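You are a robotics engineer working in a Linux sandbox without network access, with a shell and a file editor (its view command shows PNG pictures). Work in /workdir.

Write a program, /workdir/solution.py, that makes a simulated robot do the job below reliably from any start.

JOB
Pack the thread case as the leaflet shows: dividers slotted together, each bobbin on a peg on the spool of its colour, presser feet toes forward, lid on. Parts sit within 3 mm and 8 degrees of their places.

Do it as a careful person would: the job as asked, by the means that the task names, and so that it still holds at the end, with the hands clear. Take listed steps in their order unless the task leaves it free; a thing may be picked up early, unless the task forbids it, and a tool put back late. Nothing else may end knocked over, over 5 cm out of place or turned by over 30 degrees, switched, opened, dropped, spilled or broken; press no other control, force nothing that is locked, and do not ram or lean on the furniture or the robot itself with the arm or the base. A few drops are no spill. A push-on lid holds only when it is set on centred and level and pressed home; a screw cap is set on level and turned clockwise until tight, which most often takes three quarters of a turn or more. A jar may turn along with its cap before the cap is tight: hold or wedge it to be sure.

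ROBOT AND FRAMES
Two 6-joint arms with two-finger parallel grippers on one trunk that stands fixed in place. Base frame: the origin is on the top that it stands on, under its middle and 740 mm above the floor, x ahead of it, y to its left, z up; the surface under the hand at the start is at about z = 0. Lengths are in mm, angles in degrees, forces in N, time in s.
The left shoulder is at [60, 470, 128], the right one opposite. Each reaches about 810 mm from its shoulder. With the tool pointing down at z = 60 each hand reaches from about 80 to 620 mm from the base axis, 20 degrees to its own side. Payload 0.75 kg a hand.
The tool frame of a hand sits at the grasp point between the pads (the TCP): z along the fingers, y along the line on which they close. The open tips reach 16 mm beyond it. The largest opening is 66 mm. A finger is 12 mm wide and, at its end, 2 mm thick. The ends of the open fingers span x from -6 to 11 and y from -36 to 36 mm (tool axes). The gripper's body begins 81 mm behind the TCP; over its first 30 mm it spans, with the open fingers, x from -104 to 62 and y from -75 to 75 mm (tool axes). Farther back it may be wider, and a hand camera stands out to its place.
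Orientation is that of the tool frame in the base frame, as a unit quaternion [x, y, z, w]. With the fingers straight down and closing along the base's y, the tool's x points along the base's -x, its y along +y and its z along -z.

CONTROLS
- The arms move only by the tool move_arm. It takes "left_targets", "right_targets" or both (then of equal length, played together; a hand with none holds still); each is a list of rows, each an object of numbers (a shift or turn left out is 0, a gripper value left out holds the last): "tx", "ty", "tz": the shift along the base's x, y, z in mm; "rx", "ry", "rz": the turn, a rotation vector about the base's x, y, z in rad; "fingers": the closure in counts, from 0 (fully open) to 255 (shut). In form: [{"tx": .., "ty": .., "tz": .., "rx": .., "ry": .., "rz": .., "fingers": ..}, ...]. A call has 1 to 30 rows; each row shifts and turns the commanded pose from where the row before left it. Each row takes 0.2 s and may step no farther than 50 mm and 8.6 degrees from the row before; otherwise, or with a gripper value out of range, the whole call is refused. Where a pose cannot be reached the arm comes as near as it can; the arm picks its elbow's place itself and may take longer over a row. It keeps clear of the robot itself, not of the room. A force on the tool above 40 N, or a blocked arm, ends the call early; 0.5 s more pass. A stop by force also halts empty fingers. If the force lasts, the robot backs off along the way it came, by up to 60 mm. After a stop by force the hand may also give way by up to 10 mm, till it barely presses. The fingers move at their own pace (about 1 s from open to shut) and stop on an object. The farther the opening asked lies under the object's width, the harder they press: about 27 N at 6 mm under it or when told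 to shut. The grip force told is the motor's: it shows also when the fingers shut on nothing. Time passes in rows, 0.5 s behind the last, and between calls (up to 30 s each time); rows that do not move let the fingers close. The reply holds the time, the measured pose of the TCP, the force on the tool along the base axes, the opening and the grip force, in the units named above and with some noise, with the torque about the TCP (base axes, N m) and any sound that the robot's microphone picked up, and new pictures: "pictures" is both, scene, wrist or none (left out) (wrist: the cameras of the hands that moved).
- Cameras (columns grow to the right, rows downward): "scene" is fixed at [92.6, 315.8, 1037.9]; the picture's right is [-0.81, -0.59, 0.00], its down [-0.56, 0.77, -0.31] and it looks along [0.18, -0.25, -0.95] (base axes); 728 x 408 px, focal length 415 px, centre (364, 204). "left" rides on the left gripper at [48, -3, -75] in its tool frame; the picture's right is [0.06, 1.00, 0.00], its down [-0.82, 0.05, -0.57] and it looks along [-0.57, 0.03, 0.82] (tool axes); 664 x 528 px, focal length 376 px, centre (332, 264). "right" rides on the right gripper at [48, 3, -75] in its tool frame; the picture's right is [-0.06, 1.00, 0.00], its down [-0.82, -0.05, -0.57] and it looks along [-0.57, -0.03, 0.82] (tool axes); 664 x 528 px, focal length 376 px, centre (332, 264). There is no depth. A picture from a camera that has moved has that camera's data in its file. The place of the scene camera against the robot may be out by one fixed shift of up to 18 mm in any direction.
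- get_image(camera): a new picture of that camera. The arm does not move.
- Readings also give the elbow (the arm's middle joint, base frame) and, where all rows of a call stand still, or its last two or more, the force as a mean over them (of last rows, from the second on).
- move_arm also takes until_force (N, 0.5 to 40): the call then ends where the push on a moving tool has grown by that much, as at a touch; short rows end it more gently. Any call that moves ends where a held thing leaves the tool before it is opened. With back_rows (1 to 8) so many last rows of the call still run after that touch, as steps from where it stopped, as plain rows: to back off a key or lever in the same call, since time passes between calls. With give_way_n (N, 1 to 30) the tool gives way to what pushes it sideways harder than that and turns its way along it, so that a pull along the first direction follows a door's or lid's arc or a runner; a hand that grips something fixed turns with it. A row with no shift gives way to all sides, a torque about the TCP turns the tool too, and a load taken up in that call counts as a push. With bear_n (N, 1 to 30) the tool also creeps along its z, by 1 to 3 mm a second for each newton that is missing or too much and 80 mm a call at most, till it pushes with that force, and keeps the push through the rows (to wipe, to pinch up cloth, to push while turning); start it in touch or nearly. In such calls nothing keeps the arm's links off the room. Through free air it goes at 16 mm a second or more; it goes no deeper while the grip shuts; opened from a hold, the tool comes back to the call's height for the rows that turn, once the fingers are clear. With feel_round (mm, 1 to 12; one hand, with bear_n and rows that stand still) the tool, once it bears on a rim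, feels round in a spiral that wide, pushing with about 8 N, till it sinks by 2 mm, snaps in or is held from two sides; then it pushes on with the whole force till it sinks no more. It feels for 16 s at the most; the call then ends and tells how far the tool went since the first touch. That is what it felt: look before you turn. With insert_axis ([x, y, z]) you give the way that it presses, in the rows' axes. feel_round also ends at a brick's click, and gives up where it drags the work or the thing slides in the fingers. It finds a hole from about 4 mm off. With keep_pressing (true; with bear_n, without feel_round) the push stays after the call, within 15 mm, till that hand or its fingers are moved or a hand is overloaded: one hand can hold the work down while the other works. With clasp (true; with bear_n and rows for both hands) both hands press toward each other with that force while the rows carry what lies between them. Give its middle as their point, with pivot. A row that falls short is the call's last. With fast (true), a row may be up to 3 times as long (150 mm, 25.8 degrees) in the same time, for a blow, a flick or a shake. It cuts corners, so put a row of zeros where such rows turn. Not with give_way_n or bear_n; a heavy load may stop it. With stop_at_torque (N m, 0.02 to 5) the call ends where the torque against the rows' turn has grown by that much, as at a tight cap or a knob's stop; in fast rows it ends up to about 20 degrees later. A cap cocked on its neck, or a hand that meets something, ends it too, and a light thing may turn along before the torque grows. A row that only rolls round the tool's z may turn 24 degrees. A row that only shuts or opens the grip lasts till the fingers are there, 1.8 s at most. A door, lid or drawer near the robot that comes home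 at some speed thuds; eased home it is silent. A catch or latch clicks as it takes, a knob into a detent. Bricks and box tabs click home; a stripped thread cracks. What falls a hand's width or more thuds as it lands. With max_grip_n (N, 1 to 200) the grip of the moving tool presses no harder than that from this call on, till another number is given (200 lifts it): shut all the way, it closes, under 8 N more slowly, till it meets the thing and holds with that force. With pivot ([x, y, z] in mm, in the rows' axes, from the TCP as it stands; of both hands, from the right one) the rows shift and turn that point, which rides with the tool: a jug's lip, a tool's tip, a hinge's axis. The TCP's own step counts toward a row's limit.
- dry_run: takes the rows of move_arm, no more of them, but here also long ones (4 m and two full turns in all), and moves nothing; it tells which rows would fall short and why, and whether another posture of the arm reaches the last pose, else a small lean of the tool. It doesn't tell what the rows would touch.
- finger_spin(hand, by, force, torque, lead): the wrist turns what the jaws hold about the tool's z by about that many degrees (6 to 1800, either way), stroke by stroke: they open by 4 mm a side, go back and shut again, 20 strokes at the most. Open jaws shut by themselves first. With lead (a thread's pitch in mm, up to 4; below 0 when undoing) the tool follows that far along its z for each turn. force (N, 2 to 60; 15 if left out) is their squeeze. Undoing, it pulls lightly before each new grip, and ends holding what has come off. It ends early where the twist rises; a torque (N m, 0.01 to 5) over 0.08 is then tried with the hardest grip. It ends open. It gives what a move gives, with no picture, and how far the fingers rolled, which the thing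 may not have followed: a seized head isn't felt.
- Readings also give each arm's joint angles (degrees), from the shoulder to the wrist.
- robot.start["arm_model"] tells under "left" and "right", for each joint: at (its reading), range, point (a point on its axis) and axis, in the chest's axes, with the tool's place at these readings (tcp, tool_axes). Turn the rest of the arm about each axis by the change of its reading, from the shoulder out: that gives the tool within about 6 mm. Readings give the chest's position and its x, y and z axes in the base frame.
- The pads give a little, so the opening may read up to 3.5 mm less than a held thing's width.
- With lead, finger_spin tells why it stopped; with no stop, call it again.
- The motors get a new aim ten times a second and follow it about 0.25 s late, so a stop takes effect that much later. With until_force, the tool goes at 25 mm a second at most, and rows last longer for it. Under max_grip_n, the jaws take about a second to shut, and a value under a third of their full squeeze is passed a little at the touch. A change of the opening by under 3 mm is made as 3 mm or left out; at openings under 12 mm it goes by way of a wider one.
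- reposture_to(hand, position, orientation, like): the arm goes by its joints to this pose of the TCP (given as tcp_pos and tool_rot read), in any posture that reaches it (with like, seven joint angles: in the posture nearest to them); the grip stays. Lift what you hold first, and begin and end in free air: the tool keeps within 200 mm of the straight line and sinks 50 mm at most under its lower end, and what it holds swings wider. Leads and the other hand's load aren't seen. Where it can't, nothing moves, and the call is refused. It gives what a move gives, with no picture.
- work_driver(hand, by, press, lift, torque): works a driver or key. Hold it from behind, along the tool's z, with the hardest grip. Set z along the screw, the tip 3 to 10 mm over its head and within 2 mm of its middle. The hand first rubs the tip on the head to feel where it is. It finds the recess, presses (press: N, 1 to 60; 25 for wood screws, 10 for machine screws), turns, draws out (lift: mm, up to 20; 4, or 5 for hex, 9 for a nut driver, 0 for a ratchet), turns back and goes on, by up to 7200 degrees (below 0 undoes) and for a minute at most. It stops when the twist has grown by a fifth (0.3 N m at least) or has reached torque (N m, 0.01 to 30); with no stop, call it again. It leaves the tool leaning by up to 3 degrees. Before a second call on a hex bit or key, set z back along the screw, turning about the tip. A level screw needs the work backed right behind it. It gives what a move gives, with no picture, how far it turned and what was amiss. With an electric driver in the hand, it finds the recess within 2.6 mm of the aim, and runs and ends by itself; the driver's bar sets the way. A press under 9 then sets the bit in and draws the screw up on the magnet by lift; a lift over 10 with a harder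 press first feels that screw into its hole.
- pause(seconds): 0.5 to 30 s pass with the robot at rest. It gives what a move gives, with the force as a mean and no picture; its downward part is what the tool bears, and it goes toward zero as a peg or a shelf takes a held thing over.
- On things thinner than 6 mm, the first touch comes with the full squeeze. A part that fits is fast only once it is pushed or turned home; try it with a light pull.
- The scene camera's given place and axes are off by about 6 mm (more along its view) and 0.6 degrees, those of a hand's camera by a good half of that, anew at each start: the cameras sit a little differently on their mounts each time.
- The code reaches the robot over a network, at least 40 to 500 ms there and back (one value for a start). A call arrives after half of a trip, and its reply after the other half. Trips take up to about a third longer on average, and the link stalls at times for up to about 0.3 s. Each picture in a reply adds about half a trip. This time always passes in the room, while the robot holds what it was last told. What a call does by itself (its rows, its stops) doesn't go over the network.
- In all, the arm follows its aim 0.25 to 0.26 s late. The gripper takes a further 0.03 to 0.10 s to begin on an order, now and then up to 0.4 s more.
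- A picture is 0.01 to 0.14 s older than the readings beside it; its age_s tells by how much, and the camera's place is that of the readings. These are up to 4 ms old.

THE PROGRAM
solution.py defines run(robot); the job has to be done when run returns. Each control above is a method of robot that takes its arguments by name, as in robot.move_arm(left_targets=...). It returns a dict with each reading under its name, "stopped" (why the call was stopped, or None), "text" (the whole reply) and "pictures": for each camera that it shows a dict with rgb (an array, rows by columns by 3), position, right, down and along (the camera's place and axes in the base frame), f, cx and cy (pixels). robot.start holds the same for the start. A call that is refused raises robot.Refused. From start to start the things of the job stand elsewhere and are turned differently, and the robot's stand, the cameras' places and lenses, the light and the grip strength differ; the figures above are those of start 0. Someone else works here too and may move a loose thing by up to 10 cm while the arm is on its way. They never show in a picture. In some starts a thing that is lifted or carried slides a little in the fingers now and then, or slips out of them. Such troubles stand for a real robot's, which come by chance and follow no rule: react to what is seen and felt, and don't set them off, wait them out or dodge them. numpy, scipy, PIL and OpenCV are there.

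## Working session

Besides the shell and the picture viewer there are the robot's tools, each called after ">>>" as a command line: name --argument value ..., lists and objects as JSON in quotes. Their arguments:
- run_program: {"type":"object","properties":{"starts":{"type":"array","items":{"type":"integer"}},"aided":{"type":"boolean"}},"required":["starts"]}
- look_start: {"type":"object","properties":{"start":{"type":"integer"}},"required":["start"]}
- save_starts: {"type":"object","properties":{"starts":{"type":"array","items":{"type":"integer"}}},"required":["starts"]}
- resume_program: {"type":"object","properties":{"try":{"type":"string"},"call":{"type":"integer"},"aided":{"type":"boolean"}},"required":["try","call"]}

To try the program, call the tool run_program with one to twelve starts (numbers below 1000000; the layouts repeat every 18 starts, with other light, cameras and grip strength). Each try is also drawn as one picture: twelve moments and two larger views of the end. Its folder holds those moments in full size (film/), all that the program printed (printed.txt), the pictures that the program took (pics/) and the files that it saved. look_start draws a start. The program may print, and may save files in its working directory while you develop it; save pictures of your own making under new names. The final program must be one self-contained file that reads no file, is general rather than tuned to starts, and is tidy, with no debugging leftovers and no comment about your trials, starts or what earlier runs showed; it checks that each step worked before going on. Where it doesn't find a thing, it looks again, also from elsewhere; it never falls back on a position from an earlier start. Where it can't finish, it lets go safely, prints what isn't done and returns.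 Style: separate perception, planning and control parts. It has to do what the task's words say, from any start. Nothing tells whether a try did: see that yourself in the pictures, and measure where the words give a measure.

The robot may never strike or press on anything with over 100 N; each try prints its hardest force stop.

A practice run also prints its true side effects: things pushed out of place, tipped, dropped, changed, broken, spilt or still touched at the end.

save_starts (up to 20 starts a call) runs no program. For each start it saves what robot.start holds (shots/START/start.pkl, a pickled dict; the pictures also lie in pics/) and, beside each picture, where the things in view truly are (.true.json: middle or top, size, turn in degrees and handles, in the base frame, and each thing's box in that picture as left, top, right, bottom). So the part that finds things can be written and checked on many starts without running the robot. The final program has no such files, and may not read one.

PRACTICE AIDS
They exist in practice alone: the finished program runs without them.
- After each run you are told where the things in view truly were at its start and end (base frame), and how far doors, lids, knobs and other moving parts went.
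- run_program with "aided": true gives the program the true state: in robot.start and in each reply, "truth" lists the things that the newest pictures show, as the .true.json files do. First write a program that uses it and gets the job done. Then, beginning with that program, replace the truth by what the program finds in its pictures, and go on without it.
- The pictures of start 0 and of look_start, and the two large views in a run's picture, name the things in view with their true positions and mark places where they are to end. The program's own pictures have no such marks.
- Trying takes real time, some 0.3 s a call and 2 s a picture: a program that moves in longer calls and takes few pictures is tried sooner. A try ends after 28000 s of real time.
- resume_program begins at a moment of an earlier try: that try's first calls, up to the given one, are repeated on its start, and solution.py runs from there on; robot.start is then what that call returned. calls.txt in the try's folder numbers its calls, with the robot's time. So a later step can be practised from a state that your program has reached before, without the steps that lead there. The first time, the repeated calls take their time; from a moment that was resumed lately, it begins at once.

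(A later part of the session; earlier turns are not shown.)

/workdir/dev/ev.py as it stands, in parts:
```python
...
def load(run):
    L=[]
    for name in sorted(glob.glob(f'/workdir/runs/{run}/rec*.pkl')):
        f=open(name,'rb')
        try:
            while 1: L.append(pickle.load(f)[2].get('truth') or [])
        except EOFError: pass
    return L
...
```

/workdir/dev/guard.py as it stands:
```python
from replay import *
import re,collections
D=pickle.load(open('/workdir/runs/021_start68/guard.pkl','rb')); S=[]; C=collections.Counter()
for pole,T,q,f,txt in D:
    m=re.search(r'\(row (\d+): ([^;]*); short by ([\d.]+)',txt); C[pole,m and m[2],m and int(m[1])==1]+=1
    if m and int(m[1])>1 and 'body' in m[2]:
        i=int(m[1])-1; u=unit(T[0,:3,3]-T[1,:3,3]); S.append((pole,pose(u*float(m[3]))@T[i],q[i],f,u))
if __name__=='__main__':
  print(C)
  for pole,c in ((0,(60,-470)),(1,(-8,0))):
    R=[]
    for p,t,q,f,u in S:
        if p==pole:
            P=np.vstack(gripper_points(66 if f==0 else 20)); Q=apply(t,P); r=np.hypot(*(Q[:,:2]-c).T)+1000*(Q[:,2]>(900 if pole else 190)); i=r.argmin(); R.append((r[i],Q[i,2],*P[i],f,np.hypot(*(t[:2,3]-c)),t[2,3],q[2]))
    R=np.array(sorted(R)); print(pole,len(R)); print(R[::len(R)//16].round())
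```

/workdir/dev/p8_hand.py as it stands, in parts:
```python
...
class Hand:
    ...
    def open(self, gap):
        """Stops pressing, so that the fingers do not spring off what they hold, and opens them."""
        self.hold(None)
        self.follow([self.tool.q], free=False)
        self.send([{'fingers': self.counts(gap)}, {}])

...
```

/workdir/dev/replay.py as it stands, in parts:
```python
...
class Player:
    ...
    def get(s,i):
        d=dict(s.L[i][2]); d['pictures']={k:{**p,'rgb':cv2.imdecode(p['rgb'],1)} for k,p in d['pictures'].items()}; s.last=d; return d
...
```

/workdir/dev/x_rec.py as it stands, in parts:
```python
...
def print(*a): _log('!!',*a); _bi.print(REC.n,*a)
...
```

View /workdir/v/a.png

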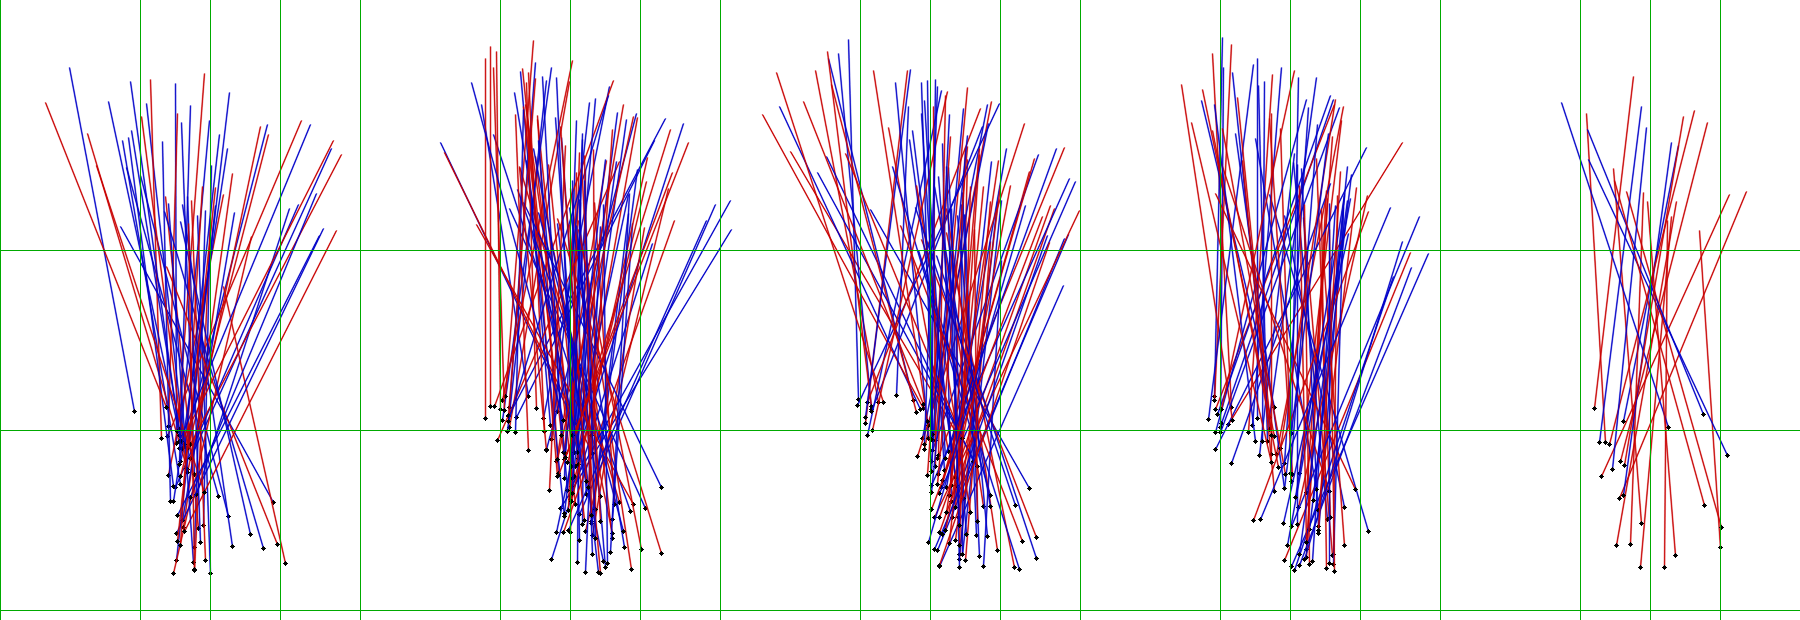

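```bash
cd /workdir/dev && cat > t.py <<'EOF'
from guard import *
import json
from scipy.optimize import least_squares
T=np.array([s[1] for s in S if not s[0]]); U=np.array([s[4] for s in S if not s[0]]); b=np.degrees(np.arctan2(T[:,1,3]+470,T[:,0,3]-60))
def res(x,full=False):
    R,H,cx,cy=x[:4]; sp=x[4:].reshape(-1,4); out=[]
    for k,(a,b,c,r) in enumerate(sp):
        for s in (1,-1):
            W=T[:,:3,:3]@(a,s*b,c)+T[:,:3,3]-(60+cx,-470+cy,0); d=np.array([np.hypot(W[:,0],W[:,1])-R,W[:,2]-H])
            out.append(np.linalg.norm(np.maximum(d,0),axis=0)+np.minimum(d.max(0),0)-r)
    return np.array(out) if full else np.min(out,0)
g=np.random.default_rng(0); best=None; X=np.r_[95,80,0,0, 0,34,10,25, 0,50,-40,25, 0,70,-90,35, 48,0,-80,35, -80,0,-100,35, 0,0,-170,55]
for i in range(25):
    r=least_squares(lambda x:np.r_[res(x),(x-X)/12],X+g.normal(size=28)*8,loss='soft_l1',f_scale=2)
    if best is None or r.cost<best.cost: best=r
f=res(best.x); w=res(best.x,True).argmin(0)//2
print(best.x[:4],best.x[4:].reshape(-1,4).round().tolist(),np.percentile(f,[0,2,10,50,90,98,100]),[(int((w==k).sum()),f[w==k].std().round(1)) for k in np.unique(w)])
for lo in range(10,100,10): m=(b>lo)&(b<lo+10); print(lo,f[m].mean().round(1),f[m].std().round(1),end='; ')
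print()
for s in range(18):
    o={}
    for n in glob.glob(f'/workdir/shots/{s}/**/*.true.json',recursive=True):
        J=json.load(open(n)); J=J if isinstance(J,list) else J.get('things') or list(J.values())[-1]
        for t in J:
            r=min(np.hypot(t['centre'][0]-60,abs(t['centre'][1])-470),999)
            if r<185: o[t['name']]=round(r),t['centre'][:2]
    if o: print(s,o)
EOF
python t.py
```

```text
[96.14 74.6   3.11 -3.45] [[3.0, 31.0, 4.0, 30.0], [-2.0, 38.0, -44.0, 46.0], [-2.0, 54.0, -85.0, 44.0], [57.0, -6.0, -78.0, 20.0], [-95.0, 50.0, -49.0, -4.0], [-0.0, 0.0, -170.0, 55.0]] [-11.15  -9.19  -5.57   0.15   5.69  12.06  31.  ] [(194, np.float64(4.4)), (132, np.float64(5.1)), (25, np.float64(3.8)), (9, np.float64(3.7)), (14, np.float64(10.5))]
10 -1.7 5.3; 20 0.4 4.1; 30 1.8 4.5; 40 1.6 5.9; 50 0.0 5.1; 60 -1.8 4.3; 70 -2.2 3.6; 80 0.3 4.0; 90 1.7 5.0; 
2 {'teal spool': (171, [220.0, 409.0])}
4 {'red spool': (167, [191.0, 367.0])}
8 {'foot block': (157, [58.0, -313.0])}
9 {'purple spool': (166, [172.0, 347.0])}
10 {'foot block': (183, [230.0, -403.0])}
11 {'gold presser foot': (143, [200.0, -443.0])}
12 {'foot block': (172, [184.0, -351.0])}
13 {'purple spool': (153, [99.0, 322.0])}
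14 {'gold presser foot': (132, [154.0, -378.0])}
17 {'foot block': (161, [76.0, -310.0])}
```

```bash
cd /workdir/dev && python show.py 020_start70 0.75 269 272 300 301; cat sh.py | head -50
```

```text
# shadow replay: the recorded perception events of a run, through the present code
from ck import *
def things(J): return [J.case,J.lid,J.leaflet,J.block,*J.cans,*J.dividers,*J.pegs,*J.spools,*J.bobbins,*J.feet,*J.holders,J.world.table,J.world,J.handler,J.world.belief,*J.hands,J.world.wall,J]
def f1(v): return '['+' '.join('%.1f'%x for x in v).replace('-0.0','0').replace('0.0','0')+']'
class Shadow:
    def __init__(s,run,first=None):
        s.run=run; cks=[int(f[-7:-4]) for f in sorted(glob.glob(f'/workdir/runs/{run}/ck*.pkl'))]
        s.n=s.first=max([c for c in cks if c<=(first or 0)] or cks[:1]); s.J=ck(run,s.first); s.W=s.J.world; s.p=Player(run); s.views={}; s.T=things(s.J)
    def truth(s,th,n=None):
        nm={'case':'thread case','peg':'bobbin peg'}.get(th.name,th.name.replace(' foot',' presser foot') if th.name.endswith('foot') else th.name)
        c=[t for t in s.p.L[n or s.n][2].get('truth') or [] if t['name']==nm]; m=apply(th.pose,th.kind.shape.middle)
        return min(c,key=lambda t:np.linalg.norm(t['centre']-m)) if c else None
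    def events(s,upto=9999):
        f=open(f'/workdir/runs/{s.run}/events.pkl','rb')
        class U(pickle.Unpickler):
            def persistent_load(u,k): return s.views.get(k[1]) if isinstance(k,tuple) else Place if k=='Place' else s.T[k]
        while 1:
            try: n,o,name,a,k,lost,places=U(f).load()
            except EOFError: return
            if n>upto: return
            if n<=s.first: continue
            s.n=n
            for t,l,p in zip(s.T,lost,places): t.lost=l; t.place=p
            yield o,name,a,k
    def do(s,o,name,a,k):
        if name=='read': a=(s.p.get(s.n),)
        if name=='overhead_view': a=(s.p.get(s.n)['pictures']['scene'],)
        try: r=getattr(o,name)(*a,**k)
        except Setback as e: r=e
        if name.endswith('_view'): s.views={n:v for n,v in s.views.items() if n>s.n-25}; s.views[s.n]=s.view=r
        return r
```

View /workdir/v/a.png

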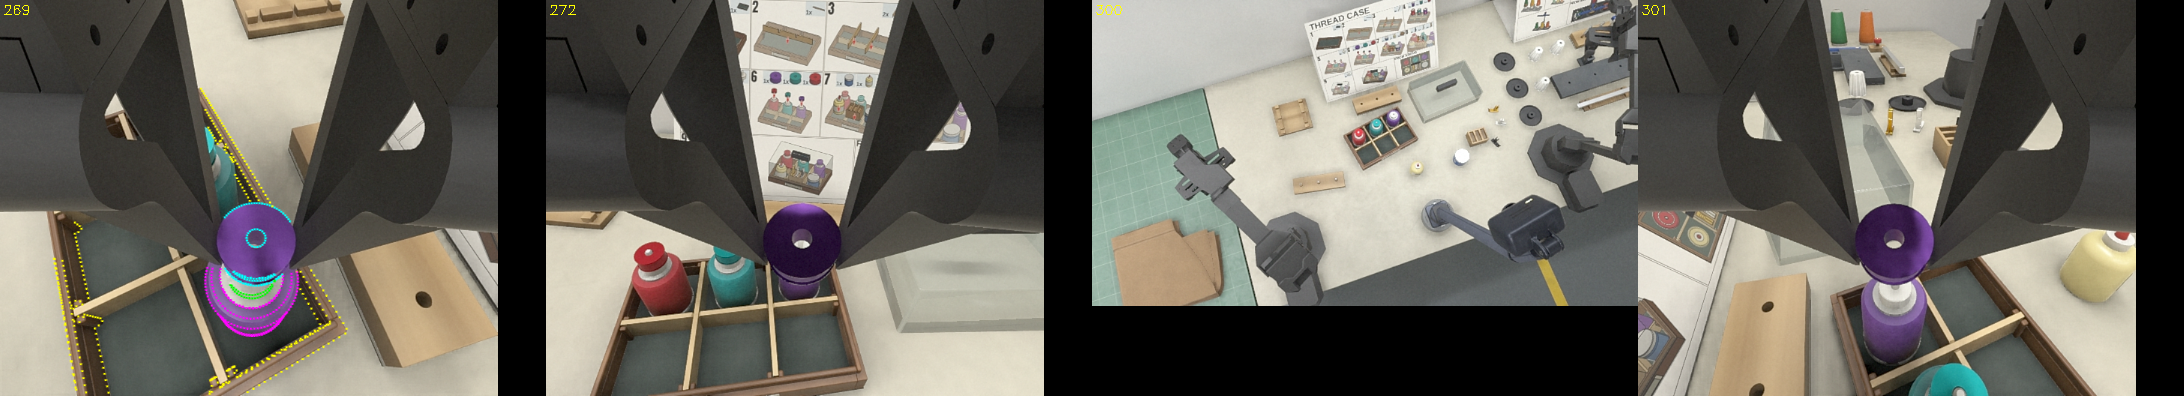

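```bash
cd /workdir && wc -l dev/p*.py && ls dev
```

```text
   175 dev/p0_geom.py
    75 dev/p1_arm.py
   173 dev/p2_parts.py
   220 dev/p3_edges.py
   172 dev/p4_belief.py
   235 dev/p5_search.py
   368 dev/p6_world.py
   234 dev/p7_plan.py
   148 dev/p8_hand.py
   468 dev/p9_job.py
     8 dev/pk.py
    15 dev/plot.py
  2291 total
__pycache__
build.py
ck.py
core.py
dimfit.py
ed.py
ev.py
fing.pkl
fing.py
guard.py
kfit.py
kin.py
lay.py
layouts.pkl
lg
mkev.py
mont.py
multi.py
p0_geom.py
p1_arm.py
p2_parts.py
p3_edges.py
p4_belief.py
p5_search.py
p6_world.py
p7_plan.py
p8_hand.py
p9_job.py
par.sh
pk.py
plot.py
replay.py
rp.py
sfm.py
sfm0.pkl
sfm4.pkl
sh.py
shapes0.py
show.py
sim.py
slides.py
snap.py
st.py
sv.py
t.py
t1.py
t10.py
t11.py
t12.py
t13.py
t14.py
t15.py
t16.py
t17.py
t18.py
t19.py
t2.py
t20.py
t21.py
t22.py
t23.py
t24.py
t25.py
t26.py
t27.py
t27b.py
t28.py
t3.py
t4.py
t5.py
t6.py
t7.py
t8.py
t9.py
x_ev.py
x_fine.py
x_guard.py
x_push.py
x_rec.py
x_survey.py
xlib.py
```

```bash
cd /workdir/dev && cat p9_job.py | head -520
```

```text
# ============================================================================
# Control: looking round
# ============================================================================

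class Scout:
    """Takes the cameras to where things can be seen. One arm works at a time, while the other is parked."""

    def __init__(self, robot, world, planner):
        self.robot, self.world, self.planner, self.parked = robot, world, planner, set()

    def park(self, hand):
        if hand not in self.parked:
            hand.follow(self.planner.route(hand, heading((250, 560 * hand.sign, 280), 25 * hand.sign, 0), hand.gap))
            self.parked.add(hand)

    def look(self, hand, goal, straight=False):
        """Takes a hand to a pose, open unless it holds something, and gives the view from there."""
        self.park(next(other for other in self.world.hands if other is not hand))
        self.parked.discard(hand)
        gap = None if hand.held else WIDEST
        path = hand.line(hand.tool.pose, goal, 12) if straight else self.planner.route(hand, goal, gap or hand.gap)
        hand.follow(path, gap, picture=True)
        return self.world.hand_view(hand)

    def look_at(self, point, distance, wish=lambda tools: 0, hands=None):
        """A view of a point, by the hand that has the easiest way."""
        ways = [(*self.planner.vantage(hand, point, distance, wish), hand) for hand in hands or self.world.hands]
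        cost, goal, hand = min(ways, key=lambda way: way[0] + 1.5 * (way[2] in self.parked))
        if not np.isfinite(cost):
            raise Setback('no hand has a view of that spot')
        return self.look(hand, goal)

    def look_from(self, thing, way, distance, hands=None):
        """A view of a thing, from a side given in its own axes if that can be."""
        way = thing.pose[:3, :3] @ way
        return self.look_at(thing.pose[:3, 3], distance, lambda tools: 3 * (tools[:, :3, 2] - tools[:, :3, 0]) @ way, hands)

    def look_aslant(self, case, way):
        """A low view of one of the case's long walls."""
        wall, way = apply(case.pose, np.multiply(way, 69) + (0, 0, 12)), case.pose[:3, :3] @ way
        return self.look_at(wall, 240, lambda tools: 12 * (tools[:, :3, 2] - 0.3 * tools[:, :3, 0]) @ way)

    def overhead(self):
        for hand in self.world.hands:
            self.park(hand)
        return self.world.overhead_view(self.robot.get_image(camera='scene')['pictures']['scene'])

    def sweep(self, hand, across=235):
        """Views along the hand's half of the table."""
        poses = [heading((x, across * hand.sign, 327), 0, pitch) for x, pitch in ((440, 12), (380, 0), (220, 0), (60, 0))]
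        return [self.world.kept(self.look(hand, hand.linkage.pulled_in(goal))) for goal in poses]

    def outlooks(self, spot):
        """More and more views to search in, beginning where a thing was last seen."""
        yield []
        if spot is not None:
            yield [self.world.kept(self.look_at(spot, 330))]
        yield [self.overhead()]
        for across in (235, 90):
            for hand in self.world.hands:
                yield self.sweep(hand, across)

    def confirm(self, thing):
        """Takes a close look at a doubtful sighting."""
        world, spot = self.world, apply(thing.pose, thing.kind.shape.middle)
        try:
            view = self.look_at(spot, 165 + 1.3 * thing.kind.shape.radius, lambda tools: 4 * np.abs(tools[:, 2, 0] + 0.45))
            thing.lost = True
            if world.find(thing, [view], world.CONFIRMED, spot[:2]):
                return True
        except Setback:
            thing.lost = True
        world.false_leads.append((thing.kind, spot[:2]))
        return False

    def locate(self, thing, views=()):
        """Finds a lost thing, in the given views or else in new ones."""
        new = []
        try:
            for more in self.outlooks(None if thing.parent is None or views else thing.pose[:3, 3] * (1, 1, 0)):
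                new += more
                for _ in range(3 if views or new else 0):
                    if not self.world.find(thing, [*views, *new]):
                        break
                    if self.confirm(thing):
                        return
            raise Setback(f'the {thing.name} is not to be found')
        finally:
            self.world.discard(new)
            self.world.false_leads.clear()


# ============================================================================
# Control: picking parts up and putting them down
# ============================================================================

class Descent:
    """The last stretch of a held part's way, down into its seat."""

    PECKS = ((0, 0), (0, 0), (1.1, 0), (-1.1, 0), (0, -1.1), (0, 1.1))
    WIGGLES = (1.8, 2.6)

    def __init__(self, hand, place, turn):
        self.hand, self.thing, self.kind, self.place, self.turn = hand, hand.held, hand.held.kind, place, turn

    @property
    def seat(self):
        return self.place.pose @ self.turn

    def goal(self, height, aside=(0, 0)):
        """The tool pose that has the part at a height over its seat."""
        return pose((*aside, height)) @ self.seat @ inverse(self.thing.local)

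    def off(self):
        """Where the part's sole is against the seat."""
        return apply(self.thing.pose - self.seat, self.kind.sole).mean(0)

    def aim(self):
        """Where to set the part down: if what carries it is a little off, on the side that makes up for that."""
        if self.place is not self.thing.place:
            return np.zeros(2)
        return np.clip((self.thing.ideal() - self.seat)[:2, 3], -1.5, 1.5)

    def miss(self):
        return self.off()[:2] - self.aim()

    def passes(self, lip, aside, width):
        """Takes the part past a lip, wiggling by a width if it catches. A divider gives way unfelt, so it always enters that way."""
        if self.kind not in (LONG_DIVIDER, SHORT_DIVIDER) or lip < self.place.depth:
            self.hand.glide(self.goal(lip - 7, aside), 4, free=False)
        if width and self.off()[2] > lip - 4:
            self.hand.wiggle(self.seat, lip - 3, lip - 7, width)
        return self.off()[2] < lip - 4

    def enter(self):
        """Lines the part up and lets it down past all lips. A small one that catches is lifted and tried a little aside."""
        small = self.kind.shape.radius < 35
        for peck, width in [(peck, 0) for peck in self.PECKS] if small else [((0, 0), width) for width in self.WIGGLES]:
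            aside = self.seat[:2, :2] @ peck
            self.hand.glide(self.goal(self.place.depth + 4, aside))
            self.hand.settle(self.goal(self.place.depth + 4, aside), apply(self.thing.local, self.kind.sole), 1.0)
            if all(self.passes(lip, aside, width) for lip in self.place.lips):
                return True
        return False

    def touch_down(self):
        """Sets the part down, again and again till the readings have it on the spot. The lid is pressed home."""
        guided = self.kind.shape.radius > 50 and self.place.lips
        lead = np.zeros(2)
        for within in 0.15 * np.arange(8) + (3 if guided or self.place is not self.thing.place else 1.2 if self.kind.captive else 0.7):
            self.hand.glide(self.goal(-2.5, self.aim() + lead), 5, free=False)
            if self.kind is LID and guided:
                self.hand.glide(self.goal(-20), 3, free=False)
                self.hand.glide(self.goal(-3), 5, free=False)
            if self.off()[2] > min([6, *np.multiply(self.place.lips, 0.4)]):
                return False
            if np.linalg.norm(self.miss()) < within:
                return True
            lead = np.clip(lead - 0.4 * self.miss(), -1.2, 1.2)
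            self.hand.glide(self.goal(3.5, self.aim() + lead), free=False)
        return False


class Handler:
    """Moves parts, with a look before and after each step."""

    def __init__(self, world, planner, scout):
        self.world, self.planner, self.scout = world, planner, scout

    def check(self, view, thing, needed=True):
        seen = self.world.measure(view, thing, loose=True)
        if seen is False or needed and not seen:
            thing.lost = True
            raise Setback(f'the {thing.name} is not where it was')

    def watch(self, view, thing, needed=True):
        """Measures what a thing rests on, then the thing itself."""
        if isinstance(thing, Thing):
            self.watch(view, thing.parent, False)
            self.check(view, thing, needed)

    def clear_above(self, thing, grasp):
        """The tool pose of a grasp, raised till the fingertips are just over the part."""
        tool = thing.pose @ grasp
        tips = apply(tool, [(-5, 0, 16), (5, 0, 16)])[:, 2].min()
        return raised(tool, apply(thing.pose, thing.kind.shape.hull)[:, 2].max() - tips + 8)

    def pick(self, thing, hold):
        hand, grasp, width = hold.hand, hold.grasp, hold.grip.width
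        opening = min(width + SPREAD, WIDEST)
        self.watch(self.scout.look(hand, self.planner.lookout(hand, thing.pose @ grasp)), thing)
        hand.glide(self.clear_above(thing, grasp), 25, gap=opening, picture=True)
        self.watch(self.world.hand_view(hand), thing)
        hand.glide(thing.pose @ grasp)
        hand.settle(thing.pose @ grasp, BITE[None], 1.2, 0.8 if thing.kind.shape.radius < 25 else 0.4)
        hand.shut(thing.kind.force)
        if not width - 4.5 < hand.gap < width + 2.5 or hand.gap < 0.8:
            hand.open(opening)
            raise Setback(f'the fingers did not close well on the {thing.name}')
        self.world.jostled(thing.parent)
        self.world.take_up(hand, thing, grasp)
        hand.glide(raised(hand.tool.pose, 30), 8, free=False)

    def watch_place(self, view, place):
        """Measures what a place is on. Seated dividers, with their sharp edges, tell best where the case is."""
        self.watch(view, place.parent, False)
        for landmark in self.world.known():
            if landmark.seated() and landmark.kind in (LONG_DIVIDER, SHORT_DIVIDER):
                self.world.belief.loosen(landmark, (0.15, 0.15, 0, 0, 0, 0.08))
                self.world.measure(view, landmark)

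    def watch_both(self, view, hand, place, wary):
        """Measures the held part and its place in one picture. False if the part seems to have slid in the fingers."""
        firm = self.world.measure(view, hand.held, loose=wary, wary=True) is not False
        self.watch_place(view, place)
        return firm

    def approach(self, hand, place):
        """Brings the held part close over its place, in the turn that suits the hand."""
        thing = hand.held
        for wary in (True, False):
            cost, turn = self.planner.turn_at(hand, place)
            if not np.isfinite(cost):
                break
            descent = Descent(hand, place, turn)
            if all(self.watch_both(self.scout.look(hand, descent.goal(height), straight), hand, place, wary)
                   for height, straight in ((place.hover, False), (place.depth + 9, True))):
                return descent
            aside = hand.linkage.pulled_in(descent.goal(place.hover + 35) @ pose((0, 30, 0)))
            if not wary or not self.world.measure(self.scout.look(hand, aside), thing, loose=True):
                break
        raise Setback(f'the {thing.name} does not sit in the fingers as it should')

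    def lower(self, descent, wary):
        """Lets the held part down into its seat, and makes sure by feel and by sight that it is there."""
        hand, thing, place = descent.hand, descent.thing, descent.place
        entered = descent.enter()
        for within in (1.0, 1.3, 1.8) if place is thing.place and not thing.kind.captive and thing.kind is not LID else (4,):
            home = entered and descent.touch_down()
            self.world.jostled(thing)
            if place.lips:
                self.world.jostled(place.parent)
            if not home:
                break
            hand.snap()
            if not self.watch_both(self.world.hand_view(hand), hand, place, wary) and wary:
                break
            if np.linalg.norm(descent.miss()) < within:
                return
        hand.glide(raised(hand.tool.pose, place.depth + 8 - descent.off()[2]), free=False)
        raise Setback(f'the {thing.name} does not go home')

    def put(self, hand, place, wary=True):
        thing = hand.held
        descent = self.approach(hand, place)
        self.lower(descent, wary)
        grasp, opening = inverse(thing.local), self.planner.opening(hand)
        self.world.set_down(thing, place.parent, place.local @ descent.turn)
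        hand.open(opening)
        hand.glide(raised(hand.tool.pose, (self.clear_above(thing, grasp) - hand.tool.pose)[2, 3]), 8)
        view = self.scout.look(hand, self.planner.lookout(hand, thing.pose @ grasp))
        self.watch_place(view, place)
        self.check(view, thing)

    def recover(self):
        """After a setback: notes a part that has left the fingers, and gets each hand into free air."""
        for hand in self.world.hands:
            if hand in self.scout.parked:
                continue
            thing = hand.held
            with contextlib.suppress(Setback):
                if thing:
                    hand.shut(thing.kind.force)
                elif hand.gap < WIDEST - 1:
                    hand.open(max(hand.gap + 4, 13))
            if thing and hand.gap < max(0.8, min(grip.width for grip in thing.kind.grips) - 4.5):
                hand.hold(None)
                self.world.belief.attach(thing, self.world.table)
                thing.lost = True
            if hand.tool.pose[2, 3] < 130:
                with contextlib.suppress(Setback):
                    hand.glide(hand.linkage.pulled_in(raised(hand.tool.pose, 35)), free=False)


# ============================================================================
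# The job
# ============================================================================

class Job:
    """Finds the kit, then packs it step by step as the leaflet shows."""

    ATTEMPTS = 10
    SHIFT, TURN = 3, 8

    def __init__(self, robot):
        belief, readings = Belief(), robot.pause(seconds=0.5)
        self.hands = [Hand(robot, side, belief, readings) for side in ('left', 'right')]
        self.world = World(belief, self.hands)
        self.planner = Planner(self.world)
        self.scout = Scout(robot, self.world, self.planner)
        self.handler = Handler(self.world, self.planner, self.scout)
        self.case, self.lid, self.leaflet = Thing('case', CASE), Thing('lid', LID), Thing('leaflet', LEAFLET)
        self.block = Thing('foot block', BLOCK)
        self.cans = [Thing('oil bottle', OIL), Thing('pin tin', TIN)]
        self.dividers = [Thing('long divider', LONG_DIVIDER)] + [Thing('short divider', SHORT_DIVIDER) for _ in range(2)]
        self.pegs = [Thing('peg', PEG) for _ in range(3)]
        self.spools, self.bobbins, self.feet = ([Thing(f'{colour} {name}', kind) for colour, kind in kinds.items()]
                                                for name, kinds in (('spool', SPOOLS), ('bobbin', BOBBINS), ('foot', FEET)))
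        self.holders = [Thing('rack', RACK), Thing('bobbin strip', BOBBIN_STRIP), Thing('peg strip', PEG_STRIP)]
        self.contents = [*self.dividers, *self.spools, *self.pegs, *self.bobbins, self.block, *self.cans, *self.feet]

    def survey(self, strict):
        """Finds the case, learns each arm's errors from views of it, and takes stock of the table.

        If strict, a case that is not in the same place in all views is a setback.
        """
        world, scout, case = self.world, self.scout, self.case
        views = [scout.overhead()]
        world.find_leaflet(self.leaflet, views)
        if world.find(case, views) < world.SURE:
            case.lost = True
            scout.locate(case, views)
        for hand in self.hands:
            for distance, way in ((340, (0, -hand.sign, 0)), (300, (-1, 0, 0)), (280, (0, hand.sign, 0))):
                view = scout.look_from(case, way, distance, [hand])
                if world.measure(view, case) is False and strict:
                    raise Setback('the case is not where it was')
                views.append(world.kept(view))
            views += scout.sweep(hand)
        for side in (-1, 1):
            if world.face_case(case, views) < world.PLAIN_LABEL:
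                views.append(world.kept(scout.look_aslant(case, (0, side, 0))))
        world.face_case(case, views)
        world.find_leaflet(self.leaflet, views)
        things = [*self.spools, self.block, *self.cans, *self.holders, self.lid, *self.dividers, *self.bobbins, *self.pegs, *self.feet]
        for thing in [thing for thing in things if world.find(thing, views) < world.SURE]:
            if thing.lost or not scout.confirm(thing):
                with contextlib.suppress(Setback):
                    scout.locate(thing, views)
        world.discard(views)

    def steps(self):
        """The leaflet's steps: parts that are alike, and their places as parent and pose."""
        case, columns = self.case, (-1, 0, 1)
        yield self.dividers[:1], [(case, standing(0, 0, FLOOR))]
        yield self.dividers[1:], [(case, standing(x, 0, FLOOR, 90)) for x in (-WALL, WALL)]
        for spool, column in zip(self.spools, columns):
            yield [spool], [(case, standing(column * BAY, ROW, FLOOR))]
        yield self.pegs, [(spool, standing(0, 0, 41.9)) for spool in self.spools]
        for bobbin, spool in zip(self.bobbins, self.spools):
            yield [bobbin], [(next(peg for peg in self.pegs if peg.place.parent is spool), standing(0, 0, 24.3))]
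        yield [self.block], [(case, standing(0, -28.5, FLOOR))]
        for can, column in zip(self.cans, (-1, 1)):
            yield [can], [(case, standing(column * BAY, -ROW, FLOOR))]
        for foot, column in zip(self.feet, columns):
            yield [foot], [(self.block, standing(column * 19, 0, 28.3))]

    def in_place(self, thing, within=SHIFT):
        if thing not in self.world.known() or not thing.seated():
            return False
        off, shape = inverse(thing.place.local) @ thing.local, thing.kind.shape
        turn = tilt_of(off) if shape.round else min(np.linalg.norm(step_of(off @ turn)[3:]) for turn in thing.kind.turns)
        share = 1 if thing.kind.captive else within / self.SHIFT + 0.25 * (thing in (*self.cans, self.lid))
        return np.linalg.norm(apply(off - np.eye(4), (0, 0, shape.middle[2]))) < share * self.SHIFT and turn < share * self.TURN * 0.7

    def advance(self, thing, attempt):
        """One go at taking a part to its place, or to a stopover on the way. After some failures it is gripped anew."""
        place, hand = thing.place, next((hand for hand in self.hands if hand.held is thing), None)
        if hand is None:
            hold = self.planner.transfer(thing, place)
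            hand, place = hold.hand, hold.place
            self.handler.pick(thing, hold)
        elif attempt % 3 == 2 and thing not in self.dividers:
            place = self.planner.refuge(hand)
        self.handler.put(hand, place, wary=attempt % 3 != 1)

    def bring(self, thing, place):
        """Goes on till a part sits in its place, aiming at a good margin at first."""
        thing.place = place
        for attempt in range(self.ATTEMPTS + 1):
            try:
                for needed in (*place.parent.chain(), *(thing.chain() if thing.parent else (*self.holders, thing))):
                    if needed.lost:
                        self.scout.locate(needed)
                if self.in_place(thing, 1.2 + 0.25 * attempt):
                    return self.world.square_up(thing)
                if attempt < self.ATTEMPTS:
                    self.advance(thing, attempt)
            except Setback as setback:
                print(setback)
                self.handler.recover()
        raise Setback(f'the {thing.name} could not be put in its place')

    def fill(self, things, spots):
        """Puts parts that are alike into their places, the hardest to handle first."""
        skyline = max(apply(other.pose, other.kind.shape.hull)[:, 2].max() for other in self.world.things if other.rides_on(self.case))
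        things, places = list(things), [Place(*spot, things[0].kind.lips, skyline) for spot in spots]
        while things:
            costs = np.array([[self.planner.direct(thing, place, self.hands).cost if len(things) > 1 and not thing.lost else 0
                               for place in places] for thing in things])
            hardest = costs.min(1).argmax()
            self.bring(things.pop(hardest), places.pop(costs[hardest].argmin()))

    def inspect(self):
        """Looks the packed case over from two sides. Gives the parts that are gone, or that stand too far off with their load."""
        verdicts = []
        for way in ((0.5, -0.85, 0), (-0.85, 0.5, 0)):
            view = self.scout.look_from(self.case, way, 260)
            self.handler.watch(view, self.case)
            verdicts.append([self.world.measure(view, thing, loose=True) for thing in self.contents])
        for thing, seen in zip(self.contents, zip(*verdicts)):
            thing.lost = thing in (*self.bobbins, *self.cans, *self.feet) and False in seen and True not in seen
        strays = [thing.chain()[1] for thing in self.contents if np.linalg.norm((thing.pose - thing.ideal())[:2, 3]) > 0.72 * self.SHIFT]
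        return [thing for thing in self.contents if thing.lost or thing in strays]

    def pack(self):
        for things, spots in self.steps():
            self.fill(things, spots)
        for _ in range(2):
            try:
                faulty = self.inspect()
                for thing in faulty:
                    self.bring(thing, thing.place)
                if not faulty:
                    break
            except Setback as setback:
                if not all(thing.seated() for thing in self.contents):
                    raise
                print(setback)
                if self.case.lost:
                    self.scout.locate(self.case)
        self.fill([self.lid], [(self.case, standing(0, 0, LEDGE))])

    def wind_up(self):
        """Sets down whatever is still held, clears the hands, and tells what is not done."""
        for hand, _ in itertools.product(sorted(self.hands, key=lambda hand: not hand.held), range(3)):
            try:
                if hand.held:
                    self.handler.put(hand, self.planner.refuge(hand), wary=False)
                self.scout.park(hand)
            except Setback:
                self.handler.recover()
        missing = [thing.name for thing in (*self.contents, self.lid) if not self.in_place(thing)]
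        print('Not in place: ' + ', '.join(missing) if missing else 'The thread case is packed.')


def surveyed_job(robot):
    for attempts_left in (2, 1, 0):
        job = Job(robot)
        try:
            job.survey(strict=attempts_left > 0)
            break
        except Setback as setback:
            print(setback)
            job.case.lost = True
    return job


def run(robot):
    job = surveyed_job(robot)
    try:
        if not job.case.lost:
            job.pack()
    except Setback as setback:
        print(setback)
    job.wind_up()
```

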